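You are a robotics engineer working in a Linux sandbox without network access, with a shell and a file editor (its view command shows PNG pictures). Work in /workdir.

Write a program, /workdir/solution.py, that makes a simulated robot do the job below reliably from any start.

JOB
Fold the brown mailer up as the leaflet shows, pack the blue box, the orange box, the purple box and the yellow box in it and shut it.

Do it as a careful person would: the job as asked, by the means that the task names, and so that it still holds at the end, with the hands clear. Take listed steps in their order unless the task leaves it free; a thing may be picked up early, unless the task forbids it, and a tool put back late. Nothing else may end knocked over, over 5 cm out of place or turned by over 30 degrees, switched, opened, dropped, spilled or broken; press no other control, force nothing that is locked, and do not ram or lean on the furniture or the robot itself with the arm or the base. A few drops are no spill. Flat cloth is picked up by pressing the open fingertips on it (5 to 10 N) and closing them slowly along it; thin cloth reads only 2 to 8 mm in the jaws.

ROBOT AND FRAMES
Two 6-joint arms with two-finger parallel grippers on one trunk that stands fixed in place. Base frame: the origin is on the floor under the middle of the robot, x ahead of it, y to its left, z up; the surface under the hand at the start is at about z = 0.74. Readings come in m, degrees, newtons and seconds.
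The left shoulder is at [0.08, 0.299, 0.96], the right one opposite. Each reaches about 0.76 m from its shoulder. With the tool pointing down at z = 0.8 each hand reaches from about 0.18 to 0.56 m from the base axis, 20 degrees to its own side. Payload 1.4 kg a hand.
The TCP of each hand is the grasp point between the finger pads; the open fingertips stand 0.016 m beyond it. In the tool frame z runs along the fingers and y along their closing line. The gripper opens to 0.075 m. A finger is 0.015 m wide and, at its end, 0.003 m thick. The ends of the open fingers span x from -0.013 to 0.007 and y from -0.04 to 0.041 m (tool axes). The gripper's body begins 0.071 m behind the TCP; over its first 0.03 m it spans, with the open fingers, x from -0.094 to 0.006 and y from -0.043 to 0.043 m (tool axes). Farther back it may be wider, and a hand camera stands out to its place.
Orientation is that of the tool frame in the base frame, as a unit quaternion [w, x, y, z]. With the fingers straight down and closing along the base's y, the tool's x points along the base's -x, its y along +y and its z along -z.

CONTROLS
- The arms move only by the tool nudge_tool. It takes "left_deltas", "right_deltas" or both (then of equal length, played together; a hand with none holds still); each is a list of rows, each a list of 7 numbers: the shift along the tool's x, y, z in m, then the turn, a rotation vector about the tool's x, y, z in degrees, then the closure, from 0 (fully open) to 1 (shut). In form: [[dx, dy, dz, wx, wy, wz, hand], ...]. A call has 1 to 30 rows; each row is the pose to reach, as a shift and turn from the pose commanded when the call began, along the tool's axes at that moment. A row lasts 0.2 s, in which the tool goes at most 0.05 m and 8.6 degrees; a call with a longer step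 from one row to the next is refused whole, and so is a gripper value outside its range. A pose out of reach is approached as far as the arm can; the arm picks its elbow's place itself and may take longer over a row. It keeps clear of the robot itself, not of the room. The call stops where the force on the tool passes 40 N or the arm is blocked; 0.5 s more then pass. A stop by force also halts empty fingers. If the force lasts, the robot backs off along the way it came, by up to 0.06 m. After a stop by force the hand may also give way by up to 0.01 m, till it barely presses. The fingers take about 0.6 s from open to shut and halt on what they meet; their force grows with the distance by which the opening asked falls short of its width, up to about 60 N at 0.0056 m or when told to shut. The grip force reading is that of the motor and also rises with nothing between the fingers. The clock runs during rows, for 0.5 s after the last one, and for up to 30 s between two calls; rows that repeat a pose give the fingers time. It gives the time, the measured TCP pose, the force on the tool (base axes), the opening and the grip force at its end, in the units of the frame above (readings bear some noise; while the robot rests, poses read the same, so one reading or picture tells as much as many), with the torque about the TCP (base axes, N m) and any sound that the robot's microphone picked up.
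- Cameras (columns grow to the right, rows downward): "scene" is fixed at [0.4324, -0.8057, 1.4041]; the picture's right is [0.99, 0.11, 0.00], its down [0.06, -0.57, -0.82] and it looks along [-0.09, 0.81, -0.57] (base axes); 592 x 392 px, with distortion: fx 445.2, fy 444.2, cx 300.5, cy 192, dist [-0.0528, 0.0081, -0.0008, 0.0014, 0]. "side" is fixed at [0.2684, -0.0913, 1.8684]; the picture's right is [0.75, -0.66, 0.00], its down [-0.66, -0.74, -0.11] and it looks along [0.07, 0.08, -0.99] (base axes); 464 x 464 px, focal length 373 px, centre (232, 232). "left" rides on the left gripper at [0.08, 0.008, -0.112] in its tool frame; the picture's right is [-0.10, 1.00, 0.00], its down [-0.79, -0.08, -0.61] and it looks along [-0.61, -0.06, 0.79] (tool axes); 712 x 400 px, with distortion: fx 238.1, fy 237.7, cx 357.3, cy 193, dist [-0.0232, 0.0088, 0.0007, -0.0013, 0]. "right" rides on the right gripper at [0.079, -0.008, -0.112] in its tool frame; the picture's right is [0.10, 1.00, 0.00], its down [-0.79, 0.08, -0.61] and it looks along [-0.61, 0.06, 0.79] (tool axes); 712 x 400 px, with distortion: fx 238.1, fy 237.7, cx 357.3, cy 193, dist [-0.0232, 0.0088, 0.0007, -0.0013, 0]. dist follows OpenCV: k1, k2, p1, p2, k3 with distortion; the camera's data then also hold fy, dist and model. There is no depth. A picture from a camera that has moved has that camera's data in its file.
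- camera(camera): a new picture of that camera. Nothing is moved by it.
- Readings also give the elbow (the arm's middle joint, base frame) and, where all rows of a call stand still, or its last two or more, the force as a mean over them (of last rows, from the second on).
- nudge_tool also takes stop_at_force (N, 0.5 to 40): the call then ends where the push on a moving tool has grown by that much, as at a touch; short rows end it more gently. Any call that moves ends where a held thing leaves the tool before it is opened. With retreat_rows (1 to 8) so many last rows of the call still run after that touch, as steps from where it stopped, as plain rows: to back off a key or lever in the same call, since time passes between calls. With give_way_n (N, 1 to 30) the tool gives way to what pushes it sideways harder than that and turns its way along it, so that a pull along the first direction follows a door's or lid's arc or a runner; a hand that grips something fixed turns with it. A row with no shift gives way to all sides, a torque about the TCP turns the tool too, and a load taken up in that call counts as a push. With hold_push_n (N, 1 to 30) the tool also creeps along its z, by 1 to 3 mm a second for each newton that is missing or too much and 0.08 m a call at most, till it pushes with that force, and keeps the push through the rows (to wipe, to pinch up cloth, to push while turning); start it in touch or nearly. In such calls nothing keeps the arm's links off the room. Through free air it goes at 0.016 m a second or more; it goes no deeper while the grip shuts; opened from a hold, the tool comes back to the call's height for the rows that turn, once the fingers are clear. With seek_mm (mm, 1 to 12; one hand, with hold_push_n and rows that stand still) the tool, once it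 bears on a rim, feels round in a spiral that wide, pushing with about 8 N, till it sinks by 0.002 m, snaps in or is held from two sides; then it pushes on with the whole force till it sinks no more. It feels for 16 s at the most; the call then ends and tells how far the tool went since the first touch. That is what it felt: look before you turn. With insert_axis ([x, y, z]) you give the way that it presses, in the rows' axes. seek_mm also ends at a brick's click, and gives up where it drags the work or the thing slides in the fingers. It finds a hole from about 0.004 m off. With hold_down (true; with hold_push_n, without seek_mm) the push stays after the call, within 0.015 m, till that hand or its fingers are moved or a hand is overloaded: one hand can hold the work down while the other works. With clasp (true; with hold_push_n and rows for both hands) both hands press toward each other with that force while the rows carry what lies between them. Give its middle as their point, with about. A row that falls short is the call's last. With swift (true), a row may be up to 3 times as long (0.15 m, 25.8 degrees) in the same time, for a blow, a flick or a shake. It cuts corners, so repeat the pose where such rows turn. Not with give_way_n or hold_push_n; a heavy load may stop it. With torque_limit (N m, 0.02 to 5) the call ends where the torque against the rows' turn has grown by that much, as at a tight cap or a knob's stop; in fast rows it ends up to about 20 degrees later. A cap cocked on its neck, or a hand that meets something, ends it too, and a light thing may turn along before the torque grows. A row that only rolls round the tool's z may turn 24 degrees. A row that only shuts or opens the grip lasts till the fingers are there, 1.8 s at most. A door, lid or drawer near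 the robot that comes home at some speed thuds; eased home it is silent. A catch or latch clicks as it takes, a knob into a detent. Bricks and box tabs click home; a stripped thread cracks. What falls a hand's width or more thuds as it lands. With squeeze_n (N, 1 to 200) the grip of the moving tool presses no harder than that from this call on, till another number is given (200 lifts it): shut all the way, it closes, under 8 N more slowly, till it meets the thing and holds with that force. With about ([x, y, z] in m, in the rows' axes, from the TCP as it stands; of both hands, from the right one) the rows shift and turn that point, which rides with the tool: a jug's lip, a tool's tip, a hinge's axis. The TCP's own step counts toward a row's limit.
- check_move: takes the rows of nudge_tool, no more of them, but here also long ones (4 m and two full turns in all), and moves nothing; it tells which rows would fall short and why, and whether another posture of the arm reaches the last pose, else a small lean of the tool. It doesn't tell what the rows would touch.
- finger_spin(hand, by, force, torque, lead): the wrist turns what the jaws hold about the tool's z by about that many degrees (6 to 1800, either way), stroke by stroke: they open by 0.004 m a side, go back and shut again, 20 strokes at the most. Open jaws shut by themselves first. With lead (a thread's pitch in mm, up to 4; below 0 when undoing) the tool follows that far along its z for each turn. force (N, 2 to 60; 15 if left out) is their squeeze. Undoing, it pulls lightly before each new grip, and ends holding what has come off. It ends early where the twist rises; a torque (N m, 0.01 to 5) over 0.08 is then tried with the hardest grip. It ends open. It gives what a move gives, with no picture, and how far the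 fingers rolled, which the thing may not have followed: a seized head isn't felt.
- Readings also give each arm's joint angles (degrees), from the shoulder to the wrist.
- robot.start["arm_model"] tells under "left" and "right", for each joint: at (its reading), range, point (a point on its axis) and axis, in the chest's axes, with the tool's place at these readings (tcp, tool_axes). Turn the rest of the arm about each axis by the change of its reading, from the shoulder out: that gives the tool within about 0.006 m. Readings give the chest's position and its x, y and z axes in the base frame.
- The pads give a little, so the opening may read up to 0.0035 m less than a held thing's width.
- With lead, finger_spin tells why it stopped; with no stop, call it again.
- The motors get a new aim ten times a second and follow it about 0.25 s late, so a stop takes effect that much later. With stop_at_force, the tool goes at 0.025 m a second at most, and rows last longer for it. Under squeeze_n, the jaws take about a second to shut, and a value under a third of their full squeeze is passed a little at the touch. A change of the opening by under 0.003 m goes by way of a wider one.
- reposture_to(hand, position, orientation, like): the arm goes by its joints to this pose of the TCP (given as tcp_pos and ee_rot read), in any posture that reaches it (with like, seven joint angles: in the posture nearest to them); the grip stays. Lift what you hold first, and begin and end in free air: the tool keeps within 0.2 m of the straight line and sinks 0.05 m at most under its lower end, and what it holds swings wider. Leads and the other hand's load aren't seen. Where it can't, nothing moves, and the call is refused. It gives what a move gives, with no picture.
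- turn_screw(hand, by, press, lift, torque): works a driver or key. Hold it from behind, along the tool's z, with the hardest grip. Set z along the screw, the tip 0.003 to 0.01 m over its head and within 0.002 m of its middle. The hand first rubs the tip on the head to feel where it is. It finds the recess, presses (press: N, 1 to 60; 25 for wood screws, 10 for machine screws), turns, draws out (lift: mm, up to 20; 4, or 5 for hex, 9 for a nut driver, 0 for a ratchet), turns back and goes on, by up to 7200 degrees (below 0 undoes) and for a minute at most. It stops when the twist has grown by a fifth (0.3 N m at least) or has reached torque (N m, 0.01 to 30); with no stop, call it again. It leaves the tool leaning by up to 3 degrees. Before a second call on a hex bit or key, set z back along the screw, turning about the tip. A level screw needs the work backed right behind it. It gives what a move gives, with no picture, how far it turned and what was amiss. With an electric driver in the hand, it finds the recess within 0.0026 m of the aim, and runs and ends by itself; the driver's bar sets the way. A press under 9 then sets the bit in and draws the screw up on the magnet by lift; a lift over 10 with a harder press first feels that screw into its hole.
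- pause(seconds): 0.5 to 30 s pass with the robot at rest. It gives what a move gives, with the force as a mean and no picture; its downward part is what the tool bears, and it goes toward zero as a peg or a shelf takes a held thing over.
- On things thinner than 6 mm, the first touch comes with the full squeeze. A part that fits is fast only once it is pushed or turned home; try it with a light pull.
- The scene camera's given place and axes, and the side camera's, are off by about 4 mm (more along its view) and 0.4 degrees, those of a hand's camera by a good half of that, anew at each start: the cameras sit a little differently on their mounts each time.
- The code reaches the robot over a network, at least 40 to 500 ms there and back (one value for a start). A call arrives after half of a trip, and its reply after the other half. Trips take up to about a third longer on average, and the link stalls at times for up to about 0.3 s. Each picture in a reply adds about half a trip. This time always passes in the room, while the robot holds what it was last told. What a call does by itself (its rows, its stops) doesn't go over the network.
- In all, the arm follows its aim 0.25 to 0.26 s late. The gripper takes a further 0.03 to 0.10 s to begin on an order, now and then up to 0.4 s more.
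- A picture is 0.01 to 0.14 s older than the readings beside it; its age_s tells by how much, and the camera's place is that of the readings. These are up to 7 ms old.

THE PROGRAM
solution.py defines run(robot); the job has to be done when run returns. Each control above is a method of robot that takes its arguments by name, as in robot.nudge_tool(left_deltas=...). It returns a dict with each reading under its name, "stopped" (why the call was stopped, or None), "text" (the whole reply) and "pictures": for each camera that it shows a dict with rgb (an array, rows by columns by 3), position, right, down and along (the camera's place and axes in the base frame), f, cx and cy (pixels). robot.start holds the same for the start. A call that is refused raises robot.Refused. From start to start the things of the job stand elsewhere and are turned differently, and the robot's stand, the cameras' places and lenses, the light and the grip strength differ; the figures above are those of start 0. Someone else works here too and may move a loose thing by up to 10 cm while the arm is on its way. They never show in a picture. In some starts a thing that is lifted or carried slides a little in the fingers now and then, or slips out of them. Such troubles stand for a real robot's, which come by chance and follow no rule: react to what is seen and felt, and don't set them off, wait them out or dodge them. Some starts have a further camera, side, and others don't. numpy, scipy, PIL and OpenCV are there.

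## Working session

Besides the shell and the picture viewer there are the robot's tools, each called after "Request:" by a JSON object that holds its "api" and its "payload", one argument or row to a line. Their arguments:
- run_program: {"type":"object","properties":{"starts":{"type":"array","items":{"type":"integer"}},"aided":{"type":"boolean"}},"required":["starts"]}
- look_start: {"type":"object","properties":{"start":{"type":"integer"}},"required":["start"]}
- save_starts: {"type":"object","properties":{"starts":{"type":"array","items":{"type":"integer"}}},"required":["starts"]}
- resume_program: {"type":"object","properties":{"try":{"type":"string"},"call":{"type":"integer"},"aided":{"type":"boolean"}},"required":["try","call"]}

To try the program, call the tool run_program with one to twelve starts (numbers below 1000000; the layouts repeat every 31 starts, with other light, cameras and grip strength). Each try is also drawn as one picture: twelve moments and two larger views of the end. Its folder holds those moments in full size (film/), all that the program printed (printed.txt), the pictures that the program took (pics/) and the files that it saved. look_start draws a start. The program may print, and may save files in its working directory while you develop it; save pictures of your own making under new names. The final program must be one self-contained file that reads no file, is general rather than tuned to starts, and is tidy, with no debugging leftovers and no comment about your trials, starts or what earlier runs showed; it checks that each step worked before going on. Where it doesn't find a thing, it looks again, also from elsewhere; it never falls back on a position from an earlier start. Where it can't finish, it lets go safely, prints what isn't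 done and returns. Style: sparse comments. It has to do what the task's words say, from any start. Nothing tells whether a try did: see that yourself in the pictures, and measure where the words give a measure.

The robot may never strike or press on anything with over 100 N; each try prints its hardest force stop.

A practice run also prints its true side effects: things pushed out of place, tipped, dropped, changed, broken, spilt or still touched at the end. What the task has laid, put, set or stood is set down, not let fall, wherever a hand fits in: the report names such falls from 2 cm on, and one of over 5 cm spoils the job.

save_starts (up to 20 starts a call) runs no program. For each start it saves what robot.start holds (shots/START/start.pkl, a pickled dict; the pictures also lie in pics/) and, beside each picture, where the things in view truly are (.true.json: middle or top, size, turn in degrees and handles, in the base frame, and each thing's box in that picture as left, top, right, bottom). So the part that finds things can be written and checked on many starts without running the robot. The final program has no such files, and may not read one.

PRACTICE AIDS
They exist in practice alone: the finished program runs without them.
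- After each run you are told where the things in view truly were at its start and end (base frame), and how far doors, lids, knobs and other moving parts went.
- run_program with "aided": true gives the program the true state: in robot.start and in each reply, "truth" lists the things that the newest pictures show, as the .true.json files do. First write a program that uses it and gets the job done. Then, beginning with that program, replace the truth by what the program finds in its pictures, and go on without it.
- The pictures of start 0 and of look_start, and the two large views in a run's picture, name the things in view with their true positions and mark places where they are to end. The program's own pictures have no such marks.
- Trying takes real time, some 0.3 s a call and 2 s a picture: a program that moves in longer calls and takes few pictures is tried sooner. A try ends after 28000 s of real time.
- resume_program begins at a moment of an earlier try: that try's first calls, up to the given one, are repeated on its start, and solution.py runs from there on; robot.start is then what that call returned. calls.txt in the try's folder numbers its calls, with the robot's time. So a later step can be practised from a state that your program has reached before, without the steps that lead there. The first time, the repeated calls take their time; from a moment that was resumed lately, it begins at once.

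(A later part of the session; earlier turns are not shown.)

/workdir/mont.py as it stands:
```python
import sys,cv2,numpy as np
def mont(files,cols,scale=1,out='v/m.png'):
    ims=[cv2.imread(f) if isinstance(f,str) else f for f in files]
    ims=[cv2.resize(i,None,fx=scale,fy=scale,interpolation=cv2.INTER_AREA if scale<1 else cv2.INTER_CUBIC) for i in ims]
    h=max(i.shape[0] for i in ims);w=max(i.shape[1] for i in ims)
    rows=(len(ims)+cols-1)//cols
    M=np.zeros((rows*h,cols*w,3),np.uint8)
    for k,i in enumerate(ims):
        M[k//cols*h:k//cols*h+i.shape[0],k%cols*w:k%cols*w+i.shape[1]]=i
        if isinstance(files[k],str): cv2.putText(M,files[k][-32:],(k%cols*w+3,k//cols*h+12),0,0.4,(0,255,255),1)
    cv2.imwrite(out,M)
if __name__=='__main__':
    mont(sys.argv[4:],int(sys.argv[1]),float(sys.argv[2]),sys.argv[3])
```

View /workdir/v/a.png

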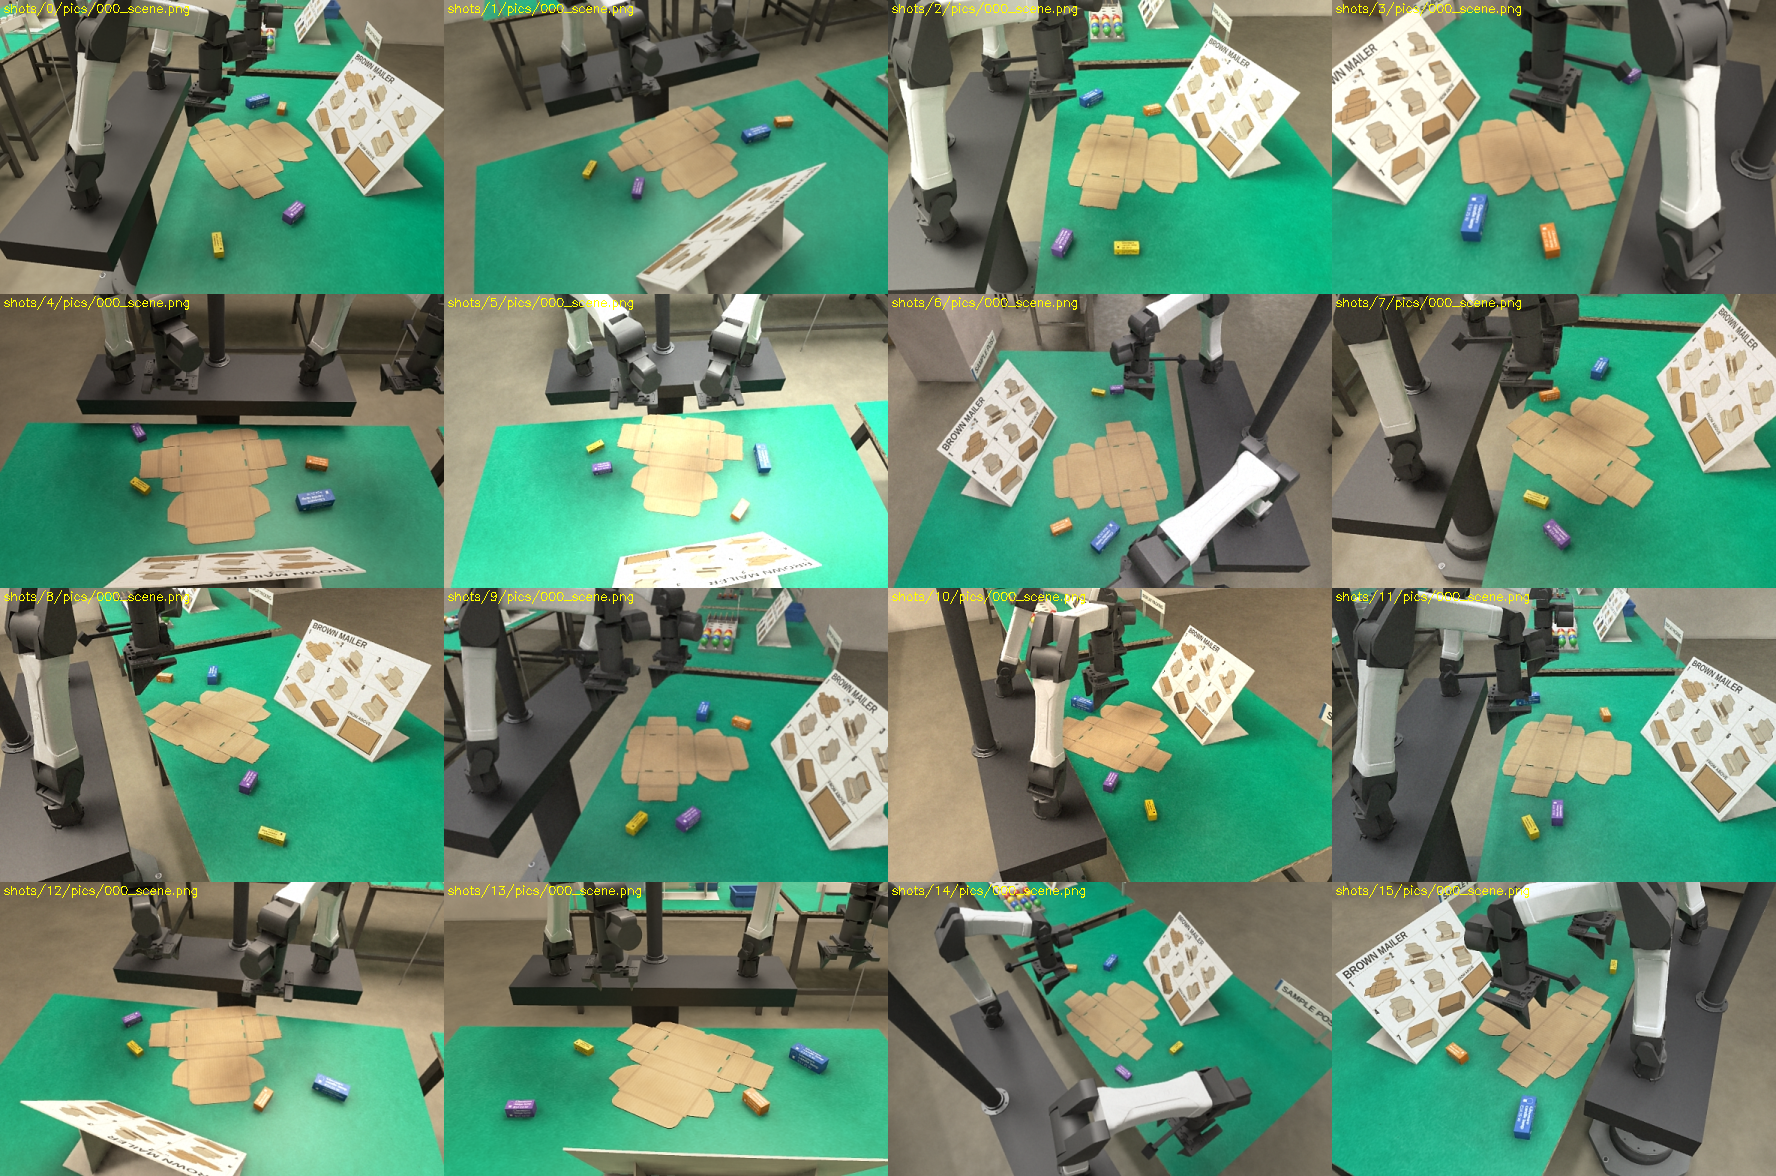

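View /workdir/v/b.png

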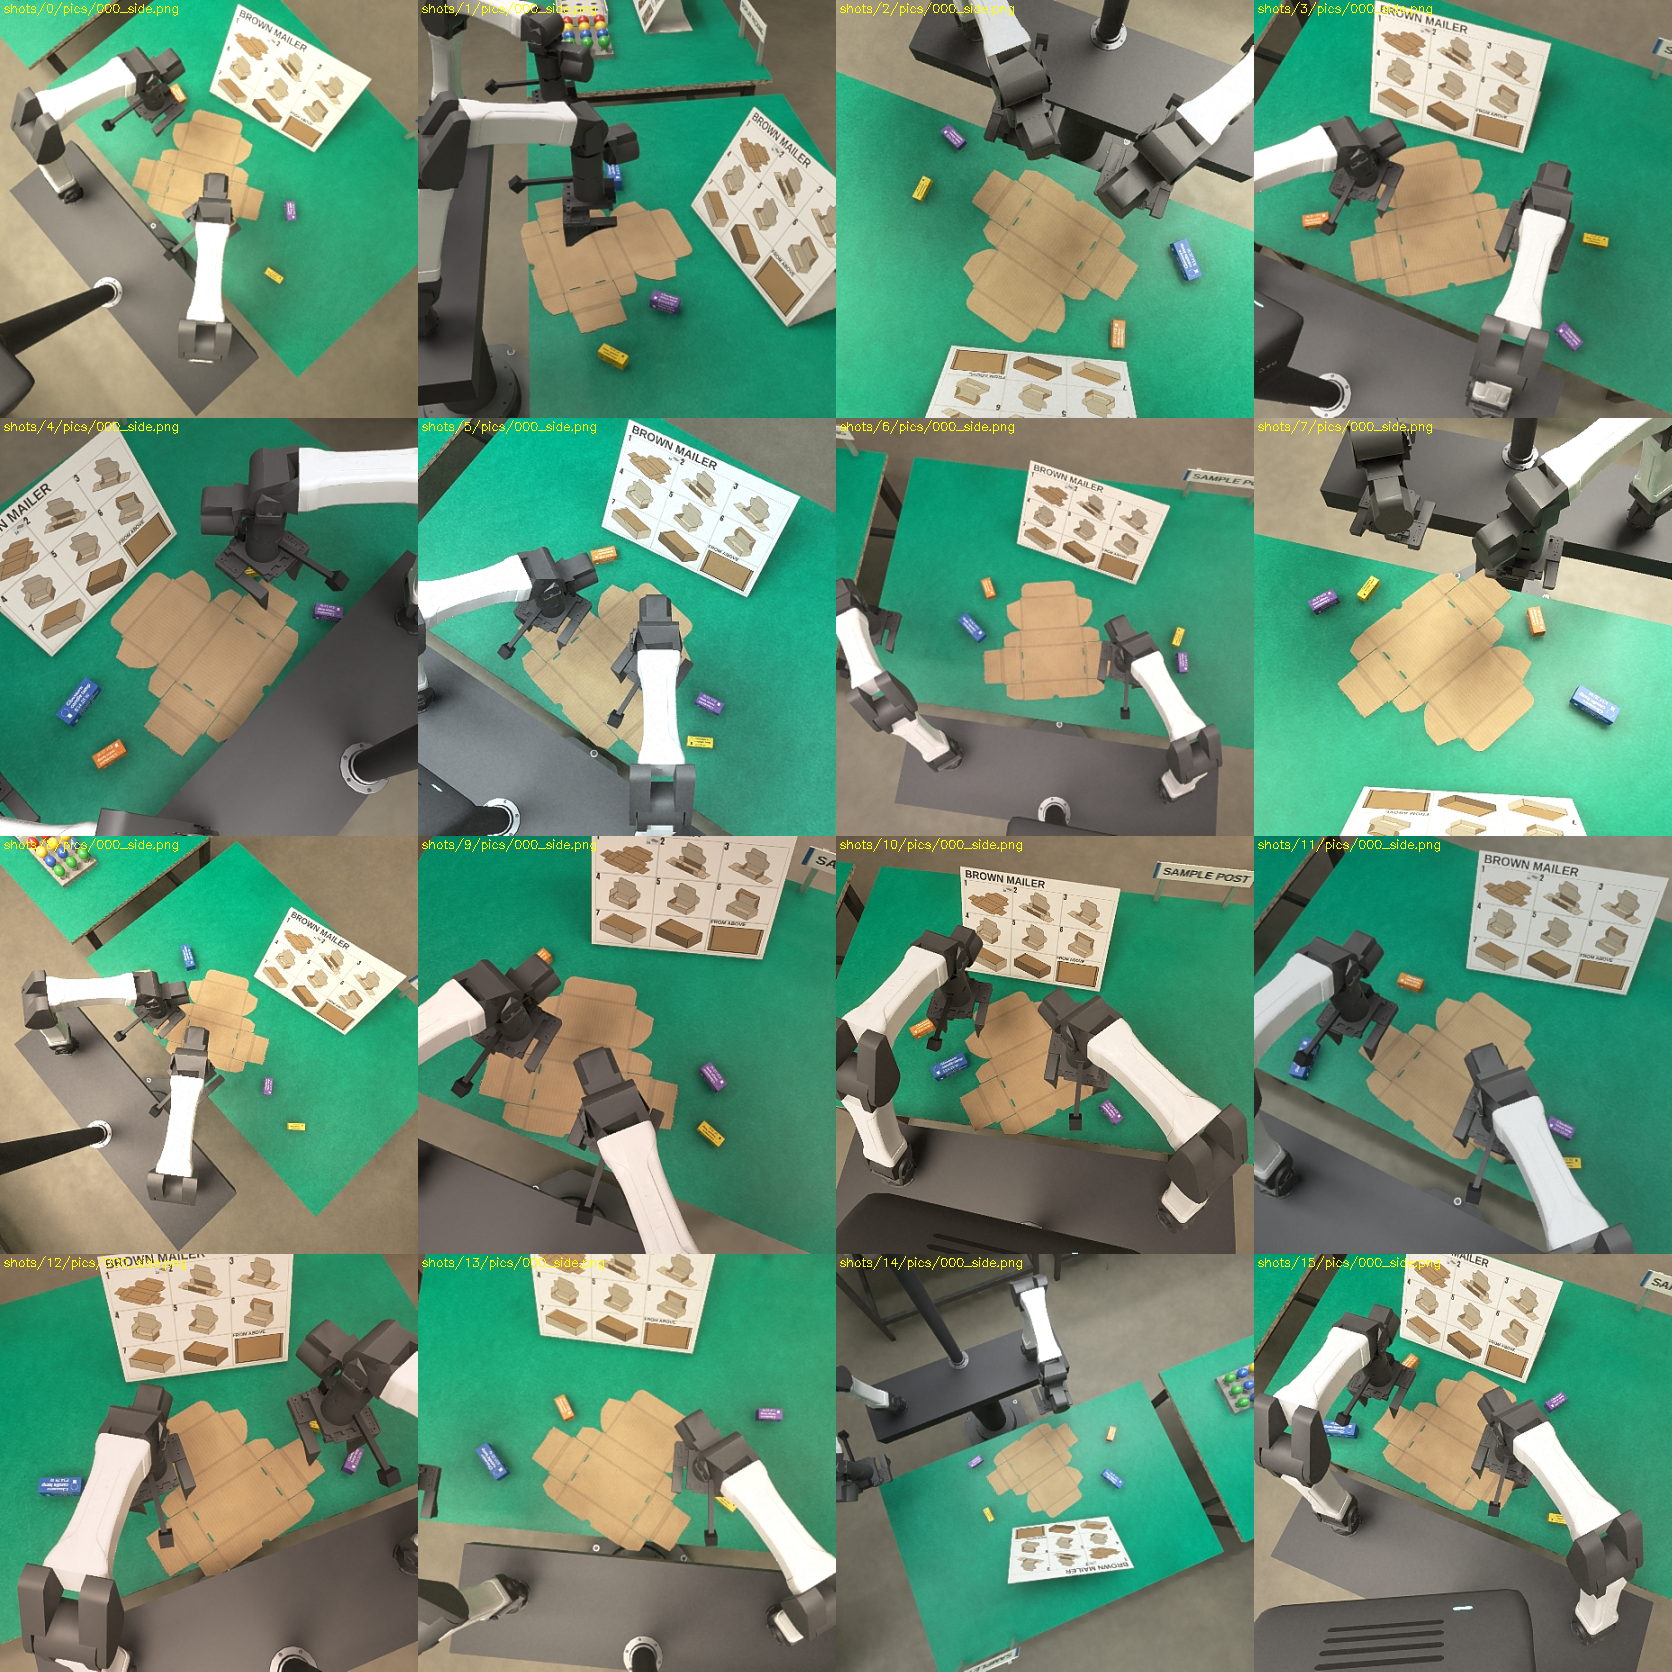

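```bash
cd /workdir; python3 mont.py 4 0.75 v/a.png shots/{16..30}/pics/000_scene.png; python3 mont.py 4 0.9 v/b.png shots/{16..30}/pics/000_side.png; python3 -c "
import json,glob
for s in [1,23,28,30]:
    T={}
    for f in glob.glob(f'shots/{s}/pics/*.true.json'):
        for t in json.load(open(f))['things']: T[t['name']]=t
    print(s,[n[13:] for n in T])
import pickle
for s in range(31):
    d=pickle.load(open(f'shots/{s}/start.pkl','rb'))
    print(s,d['left_tcp_pos'],d['right_tcp_pos'],d['chest position'],[(c,p['rgb'].shape[:2],p['f']) for c,p in d['pictures'].items()], d['pictures']['scene']['position'])
"
```

```text
1 ['', '', 'inside', '', '', '', 'right outer wall', 'right front ear', 'right wall top', 'right inner wall', 'right back ear', 'front wall', 'left inner wall', 'left wall top', 'left outer wall', 'left front ear']
23 ['', '', 'inside', '', '', '', 'left inner wall', 'right inner wall', 'left front ear', 'left wall top', 'right wall top', 'right front ear', 'left outer wall']
28 ['', '', 'inside', '', '', '', 'right wall top', 'right outer wall', 'lid', 'right front ear', 'right inner wall', 'tuck flap', 'left lid wing', 'back wall', 'right back ear', 'left back ear']
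30 ['', '', 'inside', '', '', '', 'left lid wing', 'left back ear', 'left wall top', 'left outer wall', 'left inner wall', 'lid', 'back wall', 'tuck flap', 'right back ear', 'right lid wing']
0 [0.3653, 0.2749, 0.9528] [0.2706, -0.0419, 0.9536] [-0.0001, 0.0001, 0.9599] [('scene', (392, 592), 445.2), ('right', (400, 712), 238.1), ('left', (400, 712), 238.1), ('side', (464, 464), 372.9)] [ 0.4324 -0.8057  1.4041]
1 [0.3091, 0.1214, 0.992] [0.3536, -0.1722, 0.9523] [-0.0001, 0.0001, 0.9599] [('scene', (392, 592), 412.7), ('right', (400, 712), 238.1), ('left', (400, 712), 238.1), ('side', (464, 464), 637.4)] [ 1.0874 -0.3521  1.5187]
2 [0.2934, 0.1585, 1.0261] [0.263, -0.0693, 1.0123] [0.0002, -0.0001, 0.9601] [('scene', (392, 592), 439.7), ('right', (400, 712), 238.1), ('left', (400, 712), 238.1), ('side', (464, 464), 489.3)] [ 0.3984 -0.7393  1.4392]
3 [0.3225, 0.0899, 0.9521] [0.3189, -0.2718, 0.9979] [0.0, 0.0001, 0.96] [('scene', (392, 592), 506.7), ('right', (400, 712), 238.1), ('left', (400, 712), 238.1), ('side', (464, 464), 637.4)] [0.1447 0.6344 1.3892]
4 [0.2562, 0.4743, 1.0039] [0.2602, -0.0865, 1.0056] [0.0, -0.0, 0.9601] [('scene', (392, 592), 442.6), ('right', (400, 712), 238.1), ('left', (400, 712), 238.1), ('side', (464, 464), 523.6)] [0.9141 0.0461 1.5464]
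5 [0.3088, 0.123, 0.952] [0.3157, -0.1033, 0.9763] [-0.0001, 0.0, 0.9601] [('scene', (392, 592), 400.8), ('right', (400, 712), 238.1), ('left', (400, 712), 238.1), ('side', (464, 464), 637.4)] [ 0.918  -0.0603  1.6234]
6 [0.3176, 0.5375, 0.9545] [0.3124, -0.1188, 0.9535] [-0.0, 0.0001, 0.9601] [('scene', (392, 592), 400.2), ('right', (400, 712), 238.1), ('left', (400, 712), 238.1), ('side', (464, 464), 498.7)] [0.4219 0.6678 1.6336]
7 [0.2683, 0.0562, 0.9534] [0.2836, -0.1758, 0.9979] [0.0, 0.0, 0.9599] [('scene', (392, 592), 458.6), ('right', (400, 712), 238.1), ('left', (400, 712), 238.1), ('side', (464, 464), 511.7)] [ 0.4285 -0.7425  1.4574]
8 [0.3093, 0.1208, 0.9533] [0.2584, -0.0853, 1.0158] [-0.0, -0.0001, 0.9601] [('scene', (392, 592), 460.8), ('right', (400, 712), 238.1), ('left', (400, 712), 238.1), ('side', (464, 464), 333.9)] [ 0.1935 -0.8407  1.4154]
9 [0.3606, 0.1624, 0.952] [0.2671, -0.0676, 0.9881] [-0.0001, 0.0001, 0.9601] [('scene', (392, 592), 442.8), ('right', (400, 712), 238.1), ('left', (400, 712), 238.1), ('side', (464, 464), 529.9)] [ 0.592  -0.7714  1.3784]
10 [0.3777, 0.2127, 0.9528] [0.2671, -0.0606, 0.9941] [0.0001, -0.0, 0.9599] [('scene', (392, 592), 511.9), ('right', (400, 712), 238.1), ('left', (400, 712), 238.1), ('side', (464, 464), 423.6)] [-0.0343 -0.9483  1.5668]
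11 [0.3443, 0.2758, 0.9511] [0.2688, -0.0412, 0.9523] [-0.0001, 0.0002, 0.9601] [('scene', (392, 592), 440.8), ('right', (400, 712), 238.1), ('left', (400, 712), 238.1), ('side', (464, 464), 514.5)] [ 0.4091 -0.7512  1.3737]
12 [0.312, 0.1153, 0.9523] [0.2768, -0.1861, 1.0193] [-0.0001, -0.0001, 0.96] [('scene', (392, 592), 404.6), ('right', (400, 712), 238.1), ('left', (400, 712), 238.1), ('side', (464, 464), 479.8)] [0.9653 0.097  1.5217]
13 [0.2293, 0.5022, 0.9717] [0.3238, -0.0826, 0.9523] [-0.0001, 0.0, 0.9601] [('scene', (392, 592), 511.9), ('right', (400, 712), 238.1), ('left', (400, 712), 238.1), ('side', (464, 464), 457.6)] [1.1755 0.0521 1.4028]
14 [0.2748, 0.283, 0.9506] [0.3013, -0.3944, 0.9802] [0.0, -0.0, 0.96] [('scene', (392, 592), 354.8), ('right', (400, 712), 238.1), ('left', (400, 712), 238.1), ('side', (464, 464), 291.2)] [ 0.0979 -0.44    1.6677]
15 [0.3307, 0.3234, 0.9516] [0.272, 0.0034, 0.9529] [0.0001, -0.0001, 0.96] [('scene', (392, 592), 453.1), ('right', (400, 712), 238.1), ('left', (400, 712), 238.1), ('side', (464, 464), 418.9)] [0.0613 0.8121 1.4833]
16 [0.2702, 0.4503, 0.9749] [0.2834, -0.1749, 1.0225] [-0.0001, 0.0001, 0.9599] [('scene', (392, 592), 417.1), ('right', (400, 712), 238.1), ('left', (400, 712), 238.1), ('side', (464, 464), 411.4)] [ 1.0271 -0.0586  1.6035]
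17 [0.3076, 0.1331, 0.9529] [0.2543, -0.4735, 0.9732] [0.0003, -0.0001, 0.9599] [('scene', (392, 592), 511.9), ('right', (400, 712), 238.1), ('left', (400, 712), 238.1), ('side', (464, 464), 577.6)] [0.2604 1.0651 1.5322]
18 [0.3214, 0.0874, 0.954] [0.3275, -0.2207, 0.9812] [0.0001, -0.0001, 0.9599] [('scene', (392, 592), 511.9), ('right', (400, 712), 238.1), ('left', (400, 712), 238.1), ('side', (464, 464), 637.4)] [0.2141 1.0385 2.2306]
19 [0.2621, 0.074, 0.9767] [0.3439, -0.2487, 0.952] [-0.0, 0.0, 0.96] [('scene', (392, 592), 379.6), ('right', (400, 712), 238.1), ('left', (400, 712), 238.1), ('side', (464, 464), 491.0)] [ 1.1322 -0.3781  1.4817]
20 [0.2619, 0.0738, 0.997] [0.3098, -0.5403, 0.9535] [0.0, 0.0001, 0.9598] [('scene', (392, 592), 491.1), ('right', (400, 712), 238.1), ('left', (400, 712), 238.1), ('side', (464, 464), 613.5)] [-0.053   0.6058  1.3856]
21 [0.2717, 0.0383, 0.9525] [0.3269, -0.2195, 0.9517] [-0.0001, -0.0001, 0.96] [('scene', (392, 592), 372.1), ('right', (400, 712), 238.1), ('left', (400, 712), 238.1), ('side', (464, 464), 482.6)] [0.4312 0.5383 1.5438]
22 [0.3523, 0.1737, 0.9522] [0.3126, -0.1212, 0.9521] [0.0, 0.0002, 0.96] [('scene', (392, 592), 436.5), ('right', (400, 712), 238.1), ('left', (400, 712), 238.1), ('side', (464, 464), 637.4)] [0.9533 0.0051 1.5624]
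23 [0.246, 0.483, 0.9886] [0.2793, -0.4435, 0.9519] [0.0001, -0.0, 0.96] [('scene', (392, 592), 466.9), ('right', (400, 712), 238.1), ('left', (400, 712), 238.1), ('side', (464, 464), 585.1)] [0.193  0.4946 1.7086]
24 [0.2852, 0.4338, 0.9521] [0.3278, -0.2183, 0.9524] [-0.0, 0.0001, 0.9599] [('scene', (392, 592), 367.5), ('right', (400, 712), 238.1), ('left', (400, 712), 238.1), ('side', (464, 464), 448.4)] [0.0722 0.4186 1.6498]
25 [0.3014, 0.1411, 0.9794] [0.2503, -0.1055, 1.0171] [0.0, 0.0, 0.9599] [('scene', (392, 592), 466.2), ('right', (400, 712), 238.1), ('left', (400, 712), 238.1), ('side', (464, 464), 483.7)] [ 0.2395 -0.6427  1.4623]
26 [0.2957, 0.4078, 0.9523] [0.2985, -0.2578, 0.9974] [-0.0001, -0.0001, 0.9601] [('scene', (392, 592), 475.2), ('right', (400, 712), 238.1), ('left', (400, 712), 238.1), ('side', (464, 464), 445.5)] [ 1.1356 -0.0856  1.5277]
27 [0.2284, 0.5031, 0.9892] [0.2696, -0.0466, 0.9525] [0.0, -0.0, 0.9598] [('scene', (392, 592), 446.6), ('right', (400, 712), 238.1), ('left', (400, 712), 238.1), ('side', (464, 464), 444.0)] [ 1.0703 -0.0269  1.5691]
28 [0.2692, 0.0534, 0.9532] [0.3175, -0.2332, 0.9525] [-0.0, -0.0001, 0.9601] [('scene', (392, 592), 399.9), ('right', (400, 712), 238.1), ('left', (400, 712), 238.1), ('side', (464, 464), 370.3)] [ 0.7383 -0.4153  1.633 ]
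29 [0.2497, 0.1084, 1.017] [0.2639, -0.459, 0.9974] [-0.0001, 0.0, 0.96] [('scene', (392, 592), 400.6), ('right', (400, 712), 238.1), ('left', (400, 712), 238.1), ('side', (464, 464), 627.0)] [ 0.5782 -0.7163  1.5726]
30 [0.3215, 0.2316, 1.0223] [0.3239, -0.0812, 0.9531] [0.0001, -0.0, 0.9601] [('scene', (392, 592), 460.1), ('right', (400, 712), 238.1), ('left', (400, 712), 238.1), ('side', (464, 464), 392.0)] [0.9511 0.1714 1.5437]
```

View /workdir/v/a.png

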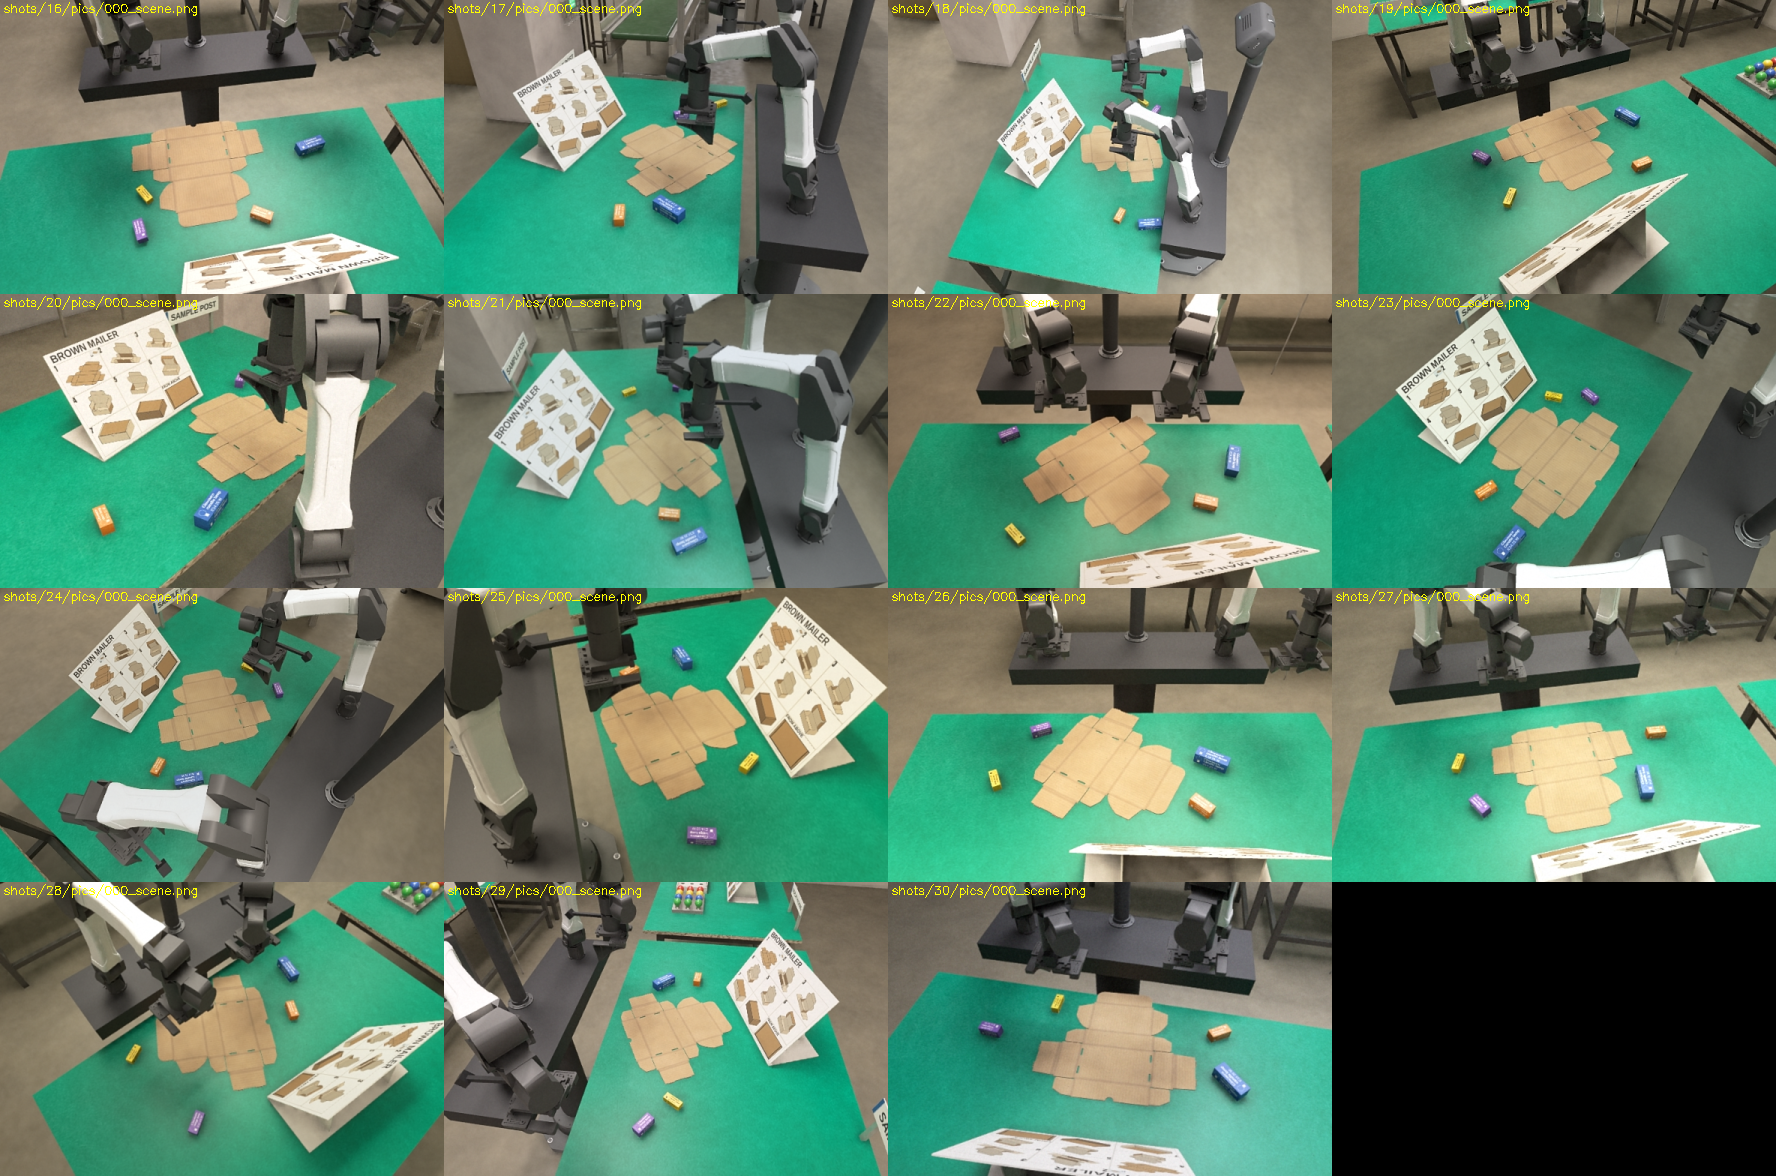

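```bash
cd /workdir; cat > geo.py <<'E'
import json,glob,numpy as np,collections
acc=collections.defaultdict(list)
for s in range(31):
    T={}
    for f in glob.glob(f'shots/{s}/pics/*.true.json'):
        for t in json.load(open(f))['things']: T[t['name']]=t
    m=T['brown mailer'];c=np.array(m['centre']);a=np.radians(m['yaw'])
    R=np.array([[np.cos(a),-np.sin(a),0],[np.sin(a),np.cos(a),0],[0,0,1]])
    for n,t in T.items():
        if 'pivot' in t:
            h=t.get('handles',[c])[0]
            acc[n].append(np.r_[R.T@(np.array(t['centre'])-c)*1000,R.T@(np.array(t['pivot'])-c)*1000,R.T@np.array(t['axis']),R.T@(np.array(h)-c)*1000,t['shut_open'],t['now']])
        if 'top' in t: acc[n].append(R.T@(np.array(t['top'])-c)*1000)
np.set_printoptions(precision=1,suppress=True,linewidth=200)
for n in sorted(acc): print(n[13:].ljust(18),len(acc[n]),np.mean(acc[n],0))
E
python3 geo.py
cat > rect.py <<'E'
import json,cv2,numpy as np,glob,pickle
def proj(p,P):
    d=np.asarray(P)-np.array(p['position']);z=d@np.array(p['along']);x=d@np.array(p['right'])/z;y=d@np.array(p['down'])/z
    if 'dist' in p:
        k1,k2,p1,p2,k3=p['dist'];r=x*x+y*y;g=1+k1*r+k2*r*r+k3*r**3
        x,y=x*g+2*p1*x*y+p2*(r+2*x*x),y*g+p1*(r+2*y*y)+2*p2*x*y
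    return np.stack([p['cx']+p['f']*x,p['cy']+p.get('fy',p['f'])*y],-1)
def truth(s):
    T={}
    for f in glob.glob(f'shots/{s}/pics/*.true.json'):
        for t in json.load(open(f))['things']: T[t['name']]=t
    return T
def rect(s,cam,res=0.0005):
    p=pickle.load(open(f'shots/{s}/start.pkl','rb'))['pictures'][cam]
    m=truth(s)['brown mailer'];c=np.array(m['centre']);a=np.radians(m['yaw'])
    u,v=np.meshgrid(np.arange(-.25,.25,res),np.arange(.31,-.15,-res))
    P=np.stack([c[0]+np.cos(a)*u-np.sin(a)*v,c[1]+np.sin(a)*u+np.cos(a)*v,0*u+.743],-1)
    q=proj(p,P).astype(np.float32)
    return cv2.remap(p['rgb'][...,::-1],q[...,0],q[...,1],cv2.INTER_CUBIC)
if __name__=='__main__':
    from mont import mont
    mont([rect(7,'side'),rect(2,'side')],2,1,'v/a.png')
    im=cv2.imread('shots/5/pics/000_side.png')
    im=cv2.imread('shots/25/pics/000_scene.png')
    cv2.imwrite('v/b.png',cv2.resize(im[0:260,360:592],None,fx=5,fy=5,interpolation=cv2.INTER_CUBIC))
E
python3 rect.py
```

```text
back wall          22 [-0.1 84.2  0.  -0.  56.5  0.   1.   0.   0.   0.   0.   0.  90.   0.   0. ]
front wall         25 [ -0.2 -83.7   0.   -0.2 -56.5   0.   -1.    0.    0.    0.    0.    0.   90.    0.    0. ]
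inside             31 [-0.  4.  2.]
left back ear      21 [-124.8   82.9    0.  -100.    84.9    0.     0.     1.     0.  -144.4   79.     0.    90.     0.     0. ]
left front ear     24 [-124.7  -82.5    0.  -100.   -84.6    0.     0.     1.     0.  -144.5  -78.5    0.    90.     0.     0. ]
left inner wall    26 [-192.1    0.4    0.  -165.2    0.3    0.     0.     1.     0.  -211.4    0.5    0.    90.     0.     0. ]
left lid wing      13 [-112.   167.7    0.   -91.9  164.8    0.     0.     1.     0.  -129.8  179.7    0.    90.     0.     0. ]
left outer wall    26 [-131.2    0.1    0.  -103.3    0.1    0.    -0.     1.     0.     0.     0.     0.    90.     0.     0. ]
left wall top      24 [-162.     0.2    0.  -158.2    0.2    0.     0.     1.     0.     0.     0.     0.    90.     0.     0. ]
lid                9 [ -0.3 166.5   0.   -0.3 111.5   0.    1.    0.    0.    0.    0.    0.   90.    0.    0. ]
right back ear     13 [124.7  82.9   0.   99.8  84.9   0.    0.   -1.    0.  144.3  78.8   0.   90.    0.    0. ]
right front ear    29 [124.8 -82.6   0.   99.8 -84.6   0.    0.   -1.    0.  144.3 -78.7   0.   90.    0.    0. ]
right inner wall   17 [192.3   0.2   0.  165.2   0.1   0.    0.   -1.    0.  211.6   0.    0.   90.    0.    0. ]
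right lid wing     7 [111.7 167.9   0.   91.7 164.9   0.    0.   -1.    0.  129.7 179.9   0.   90.    0.    0. ]
right outer wall   24 [131.1  -0.    0.  103.2   0.1   0.    0.   -1.    0.    0.    0.    0.   90.    0.    0. ]
right wall top     22 [161.9   0.1   0.  158.4   0.1   0.    0.   -1.    0.    0.    0.    0.   90.    0.    0. ]
tuck flap          5 [ -0.7 245.1   0.   -0.7 221.2   0.    1.    0.    0.   -0.8 261.2   0.   90.    0.    0. ]
```

View /workdir/v/a.png

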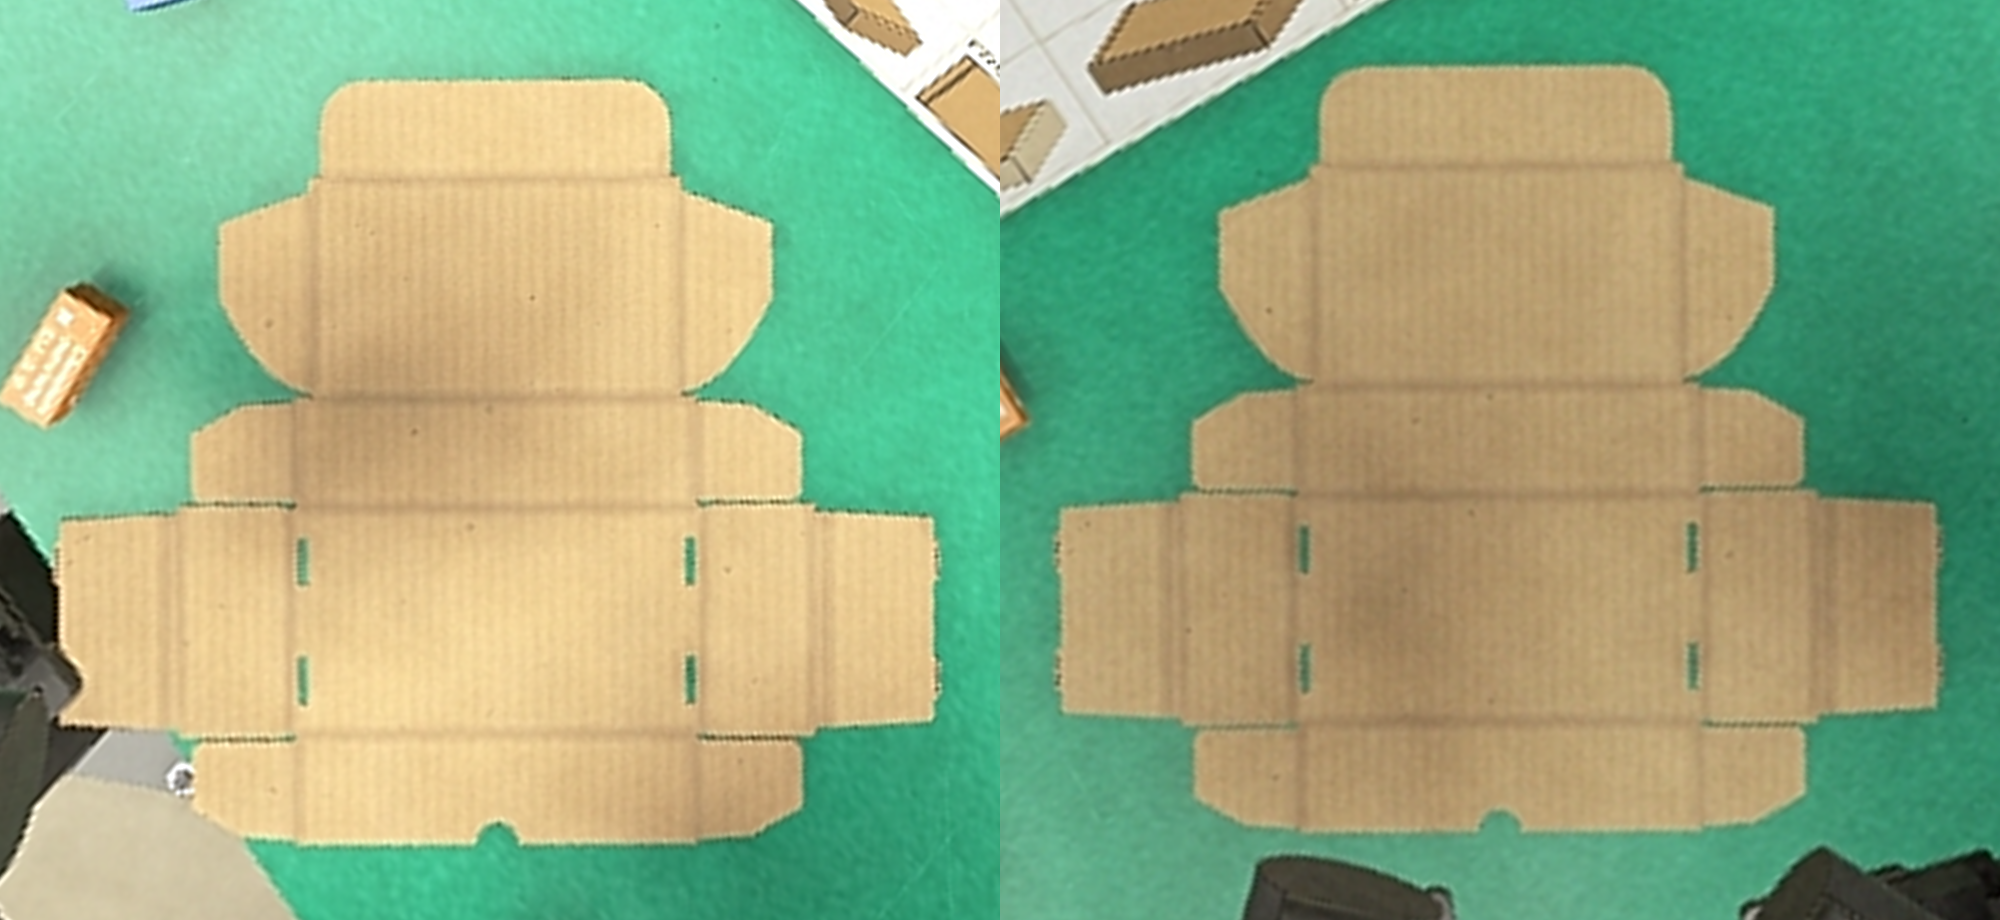

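View /workdir/v/b.png

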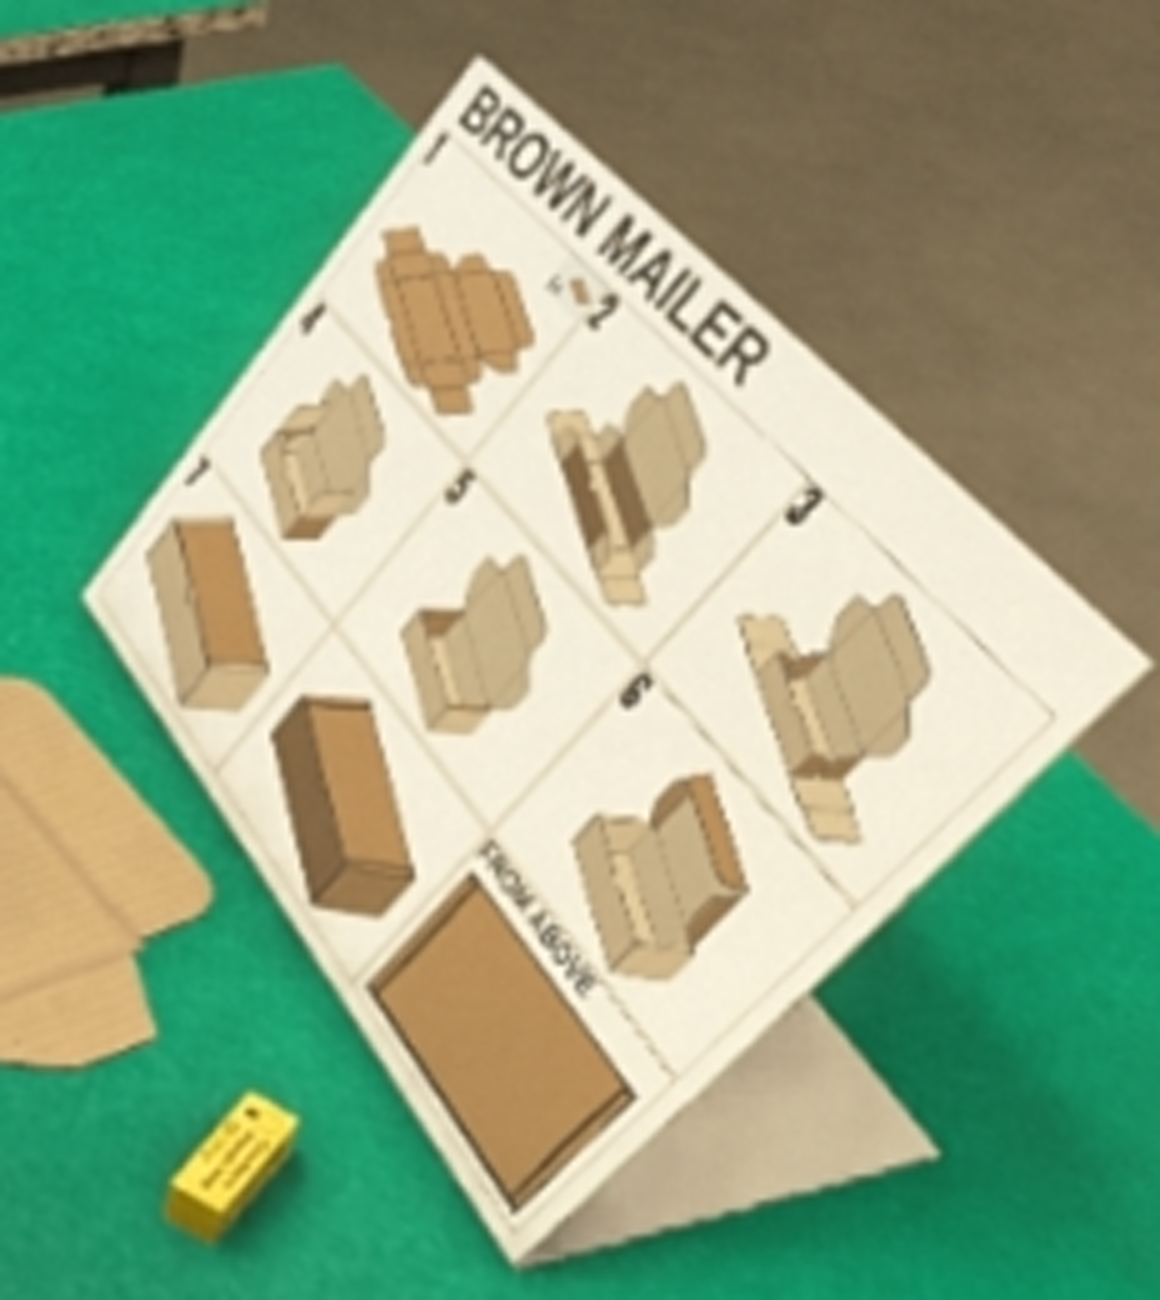

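```bash
cd /workdir; mkdir -p src exp; cat > src/base0.py <<'E'
import time, pickle
import numpy as np, cv2
from scipy.spatial.transform import Rotation as Rot, Slerp
np.set_printoptions(precision=4, suppress=True, linewidth=200)
A = lambda *x: np.array(x if len(x) > 1 else x[0], float)
def rot(axis, deg):
    axis = A(axis); return Rot.from_rotvec(axis/np.linalg.norm(axis)*np.radians(deg)).as_matrix()
X, Y, Z = np.eye(3)
DOWN = np.diag([-1., 1, -1])
def quat(q): return Rot.from_quat([q[1], q[2], q[3], q[0]]).as_matrix()
def rv(R): return np.degrees(Rot.from_matrix(R).as_rotvec())
class Bot:
    def __init__(s, robot):
        s.r = robot; s.last = robot.start; s.log = []
        s.cmd = {h: [s.pos(h), s.ori(h), 1 - s.last[h+'_finger_gap']/0.075] for h in ('left', 'right')}
        s.keep('start', robot.start)
    def keep(s, tag, r):
        s.log.append((tag, {h: [np.copy(c[0]), np.copy(c[1]), c[2]] for h, c in s.cmd.items()}, {k: v for k, v in r.items() if k != 'pictures'}, {c: p for c, p in r.get('pictures', {}).items()}))
    def save(s): pickle.dump(s.log, open('log.pkl', 'wb'))
    def pos(s, h): return A(s.last[h+'_tcp_pos'])
    def ori(s, h): return quat(s.last[h+'_ee_rot'])
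    def go(s, step=0.03, turn=7, hold=0, tag='go', opts={}, **way):
        n = max(len(w) for w in way.values()); rows = {h: [] for h in way}; cur = {h: list(s.cmd[h]) for h in way}
        for i in range(n):
            nx = {h: [c if v is None else v for c, v in zip(cur[h], w[min(i, len(w)-1)])] for h, w in way.items()}
            k = max(1, max(int(np.ceil(max(np.linalg.norm(nx[h][0]-cur[h][0])/step, np.linalg.norm(rv(cur[h][1].T@nx[h][1]))/turn))) for h in way))
            for h in way:
                w = rv(cur[h][1].T@nx[h][1])
                for j in range(1, k+1):
                    t = j/k
                    rows[h].append([cur[h][0]*(1-t)+A(nx[h][0])*t, cur[h][1]@Rot.from_rotvec(np.radians(w*t)).as_matrix(), cur[h][2]*(1-t)+nx[h][2]*t])
            cur = nx
        for h in way: rows[h] += [rows[h][-1]]*hold
        m = len(rows[h])
        for i in range(0, m, 30):
            kw = {}
            for h in way:
                p0, R0, _ = s.cmd[h]
                kw[h+'_deltas'] = [[*map(float, R0.T@(p-p0)), *map(float, rv(R0.T@R)), float(np.clip(g, 0, 1))] for p, R, g in rows[h][i:i+30]]
            r = s.r.nudge_tool(**kw, **opts); s.last = r
            for h in way: s.cmd[h] = rows[h][i:i+30][-1]
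            s.keep(tag, r)
            if r['stopped']:
                print('STOP', r['text']); break
        for h in way:
            print(tag, h, 't', r['time_s'], 'cmd', s.cmd[h][0], 'err mm', np.round((s.pos(h)-s.cmd[h][0])*1000, 1), 'deg', np.round(rv(s.ori(h)@s.cmd[h][1].T), 1), 'F', r[h+'_contact_force'], 'gap', r[h+'_finger_gap'])
        return r
    def cam(s, c, tag='cam'):
        r = s.r.camera(camera=c); s.keep(tag, r); return r
E
cat > exp/e1.py <<'E'
def run(robot):
    b = Bot(robot)
    t=time.time()
    r = b.go(left=[(A(.33,.30,.95),DOWN,0)], right=[(A(.33,-.2,.95),DOWN,0)])
    print(r['text'], list(r.keys()), list(r['pictures']), time.time()-t)
    r = b.cam('side'); print(r['text'], list(r.keys()), time.time()-t)
    for h,sg in (('left',1),('right',-1)):
        for p,R in [(A(.36,.08,.92),DOWN),(A(.42,.1,.82),DOWN),(A(.36,.05,.82),rot(Z,-sg*45)@DOWN),(A(.36,.05,.82),rot(Z,-sg*90)@DOWN),(A(.42,.1,.85),rot(Y,-30)@DOWN),(A(.42,.1,.85),rot(X,-sg*30)@DOWN),(A(.42,.1,.82),DOWN)]:
            b.go(**{h:[(p,R,1)]}); b.cam(h)
        b.go(**{h:[(A(.33,.3*sg,.95),DOWN,0)]})
    print(time.time()-t)
    # look at the other gripper
    b.go(left=[(A(.36,.06,.90),DOWN,0)], right=[(A(.36,-.1,.93),rot(Z,90)@rot(Y,-70)@DOWN,0)])
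    b.cam('right');b.cam('scene')
    b.go(left=[(A(.36,.06,.90),rot(Z,-90)@DOWN,0)]); b.cam('right')
    b.go(left=[(None,None,1)],hold=4); b.cam('right')
    b.go(left=[(A(.33,.35,.95),DOWN,0)])
    b.go(right=[(A(.5,0,1.0),rot(Z,20)@rot(Y,-50)@DOWN,0)]); b.cam('right')
    r=robot.check_move(right_deltas=[[0,0,0.5,0,0,0,0]]); print(r)
    print(time.time()-t)
    b.save()
E
cat src/base0.py exp/e1.py > solution.py
```

```text
(no output)
```

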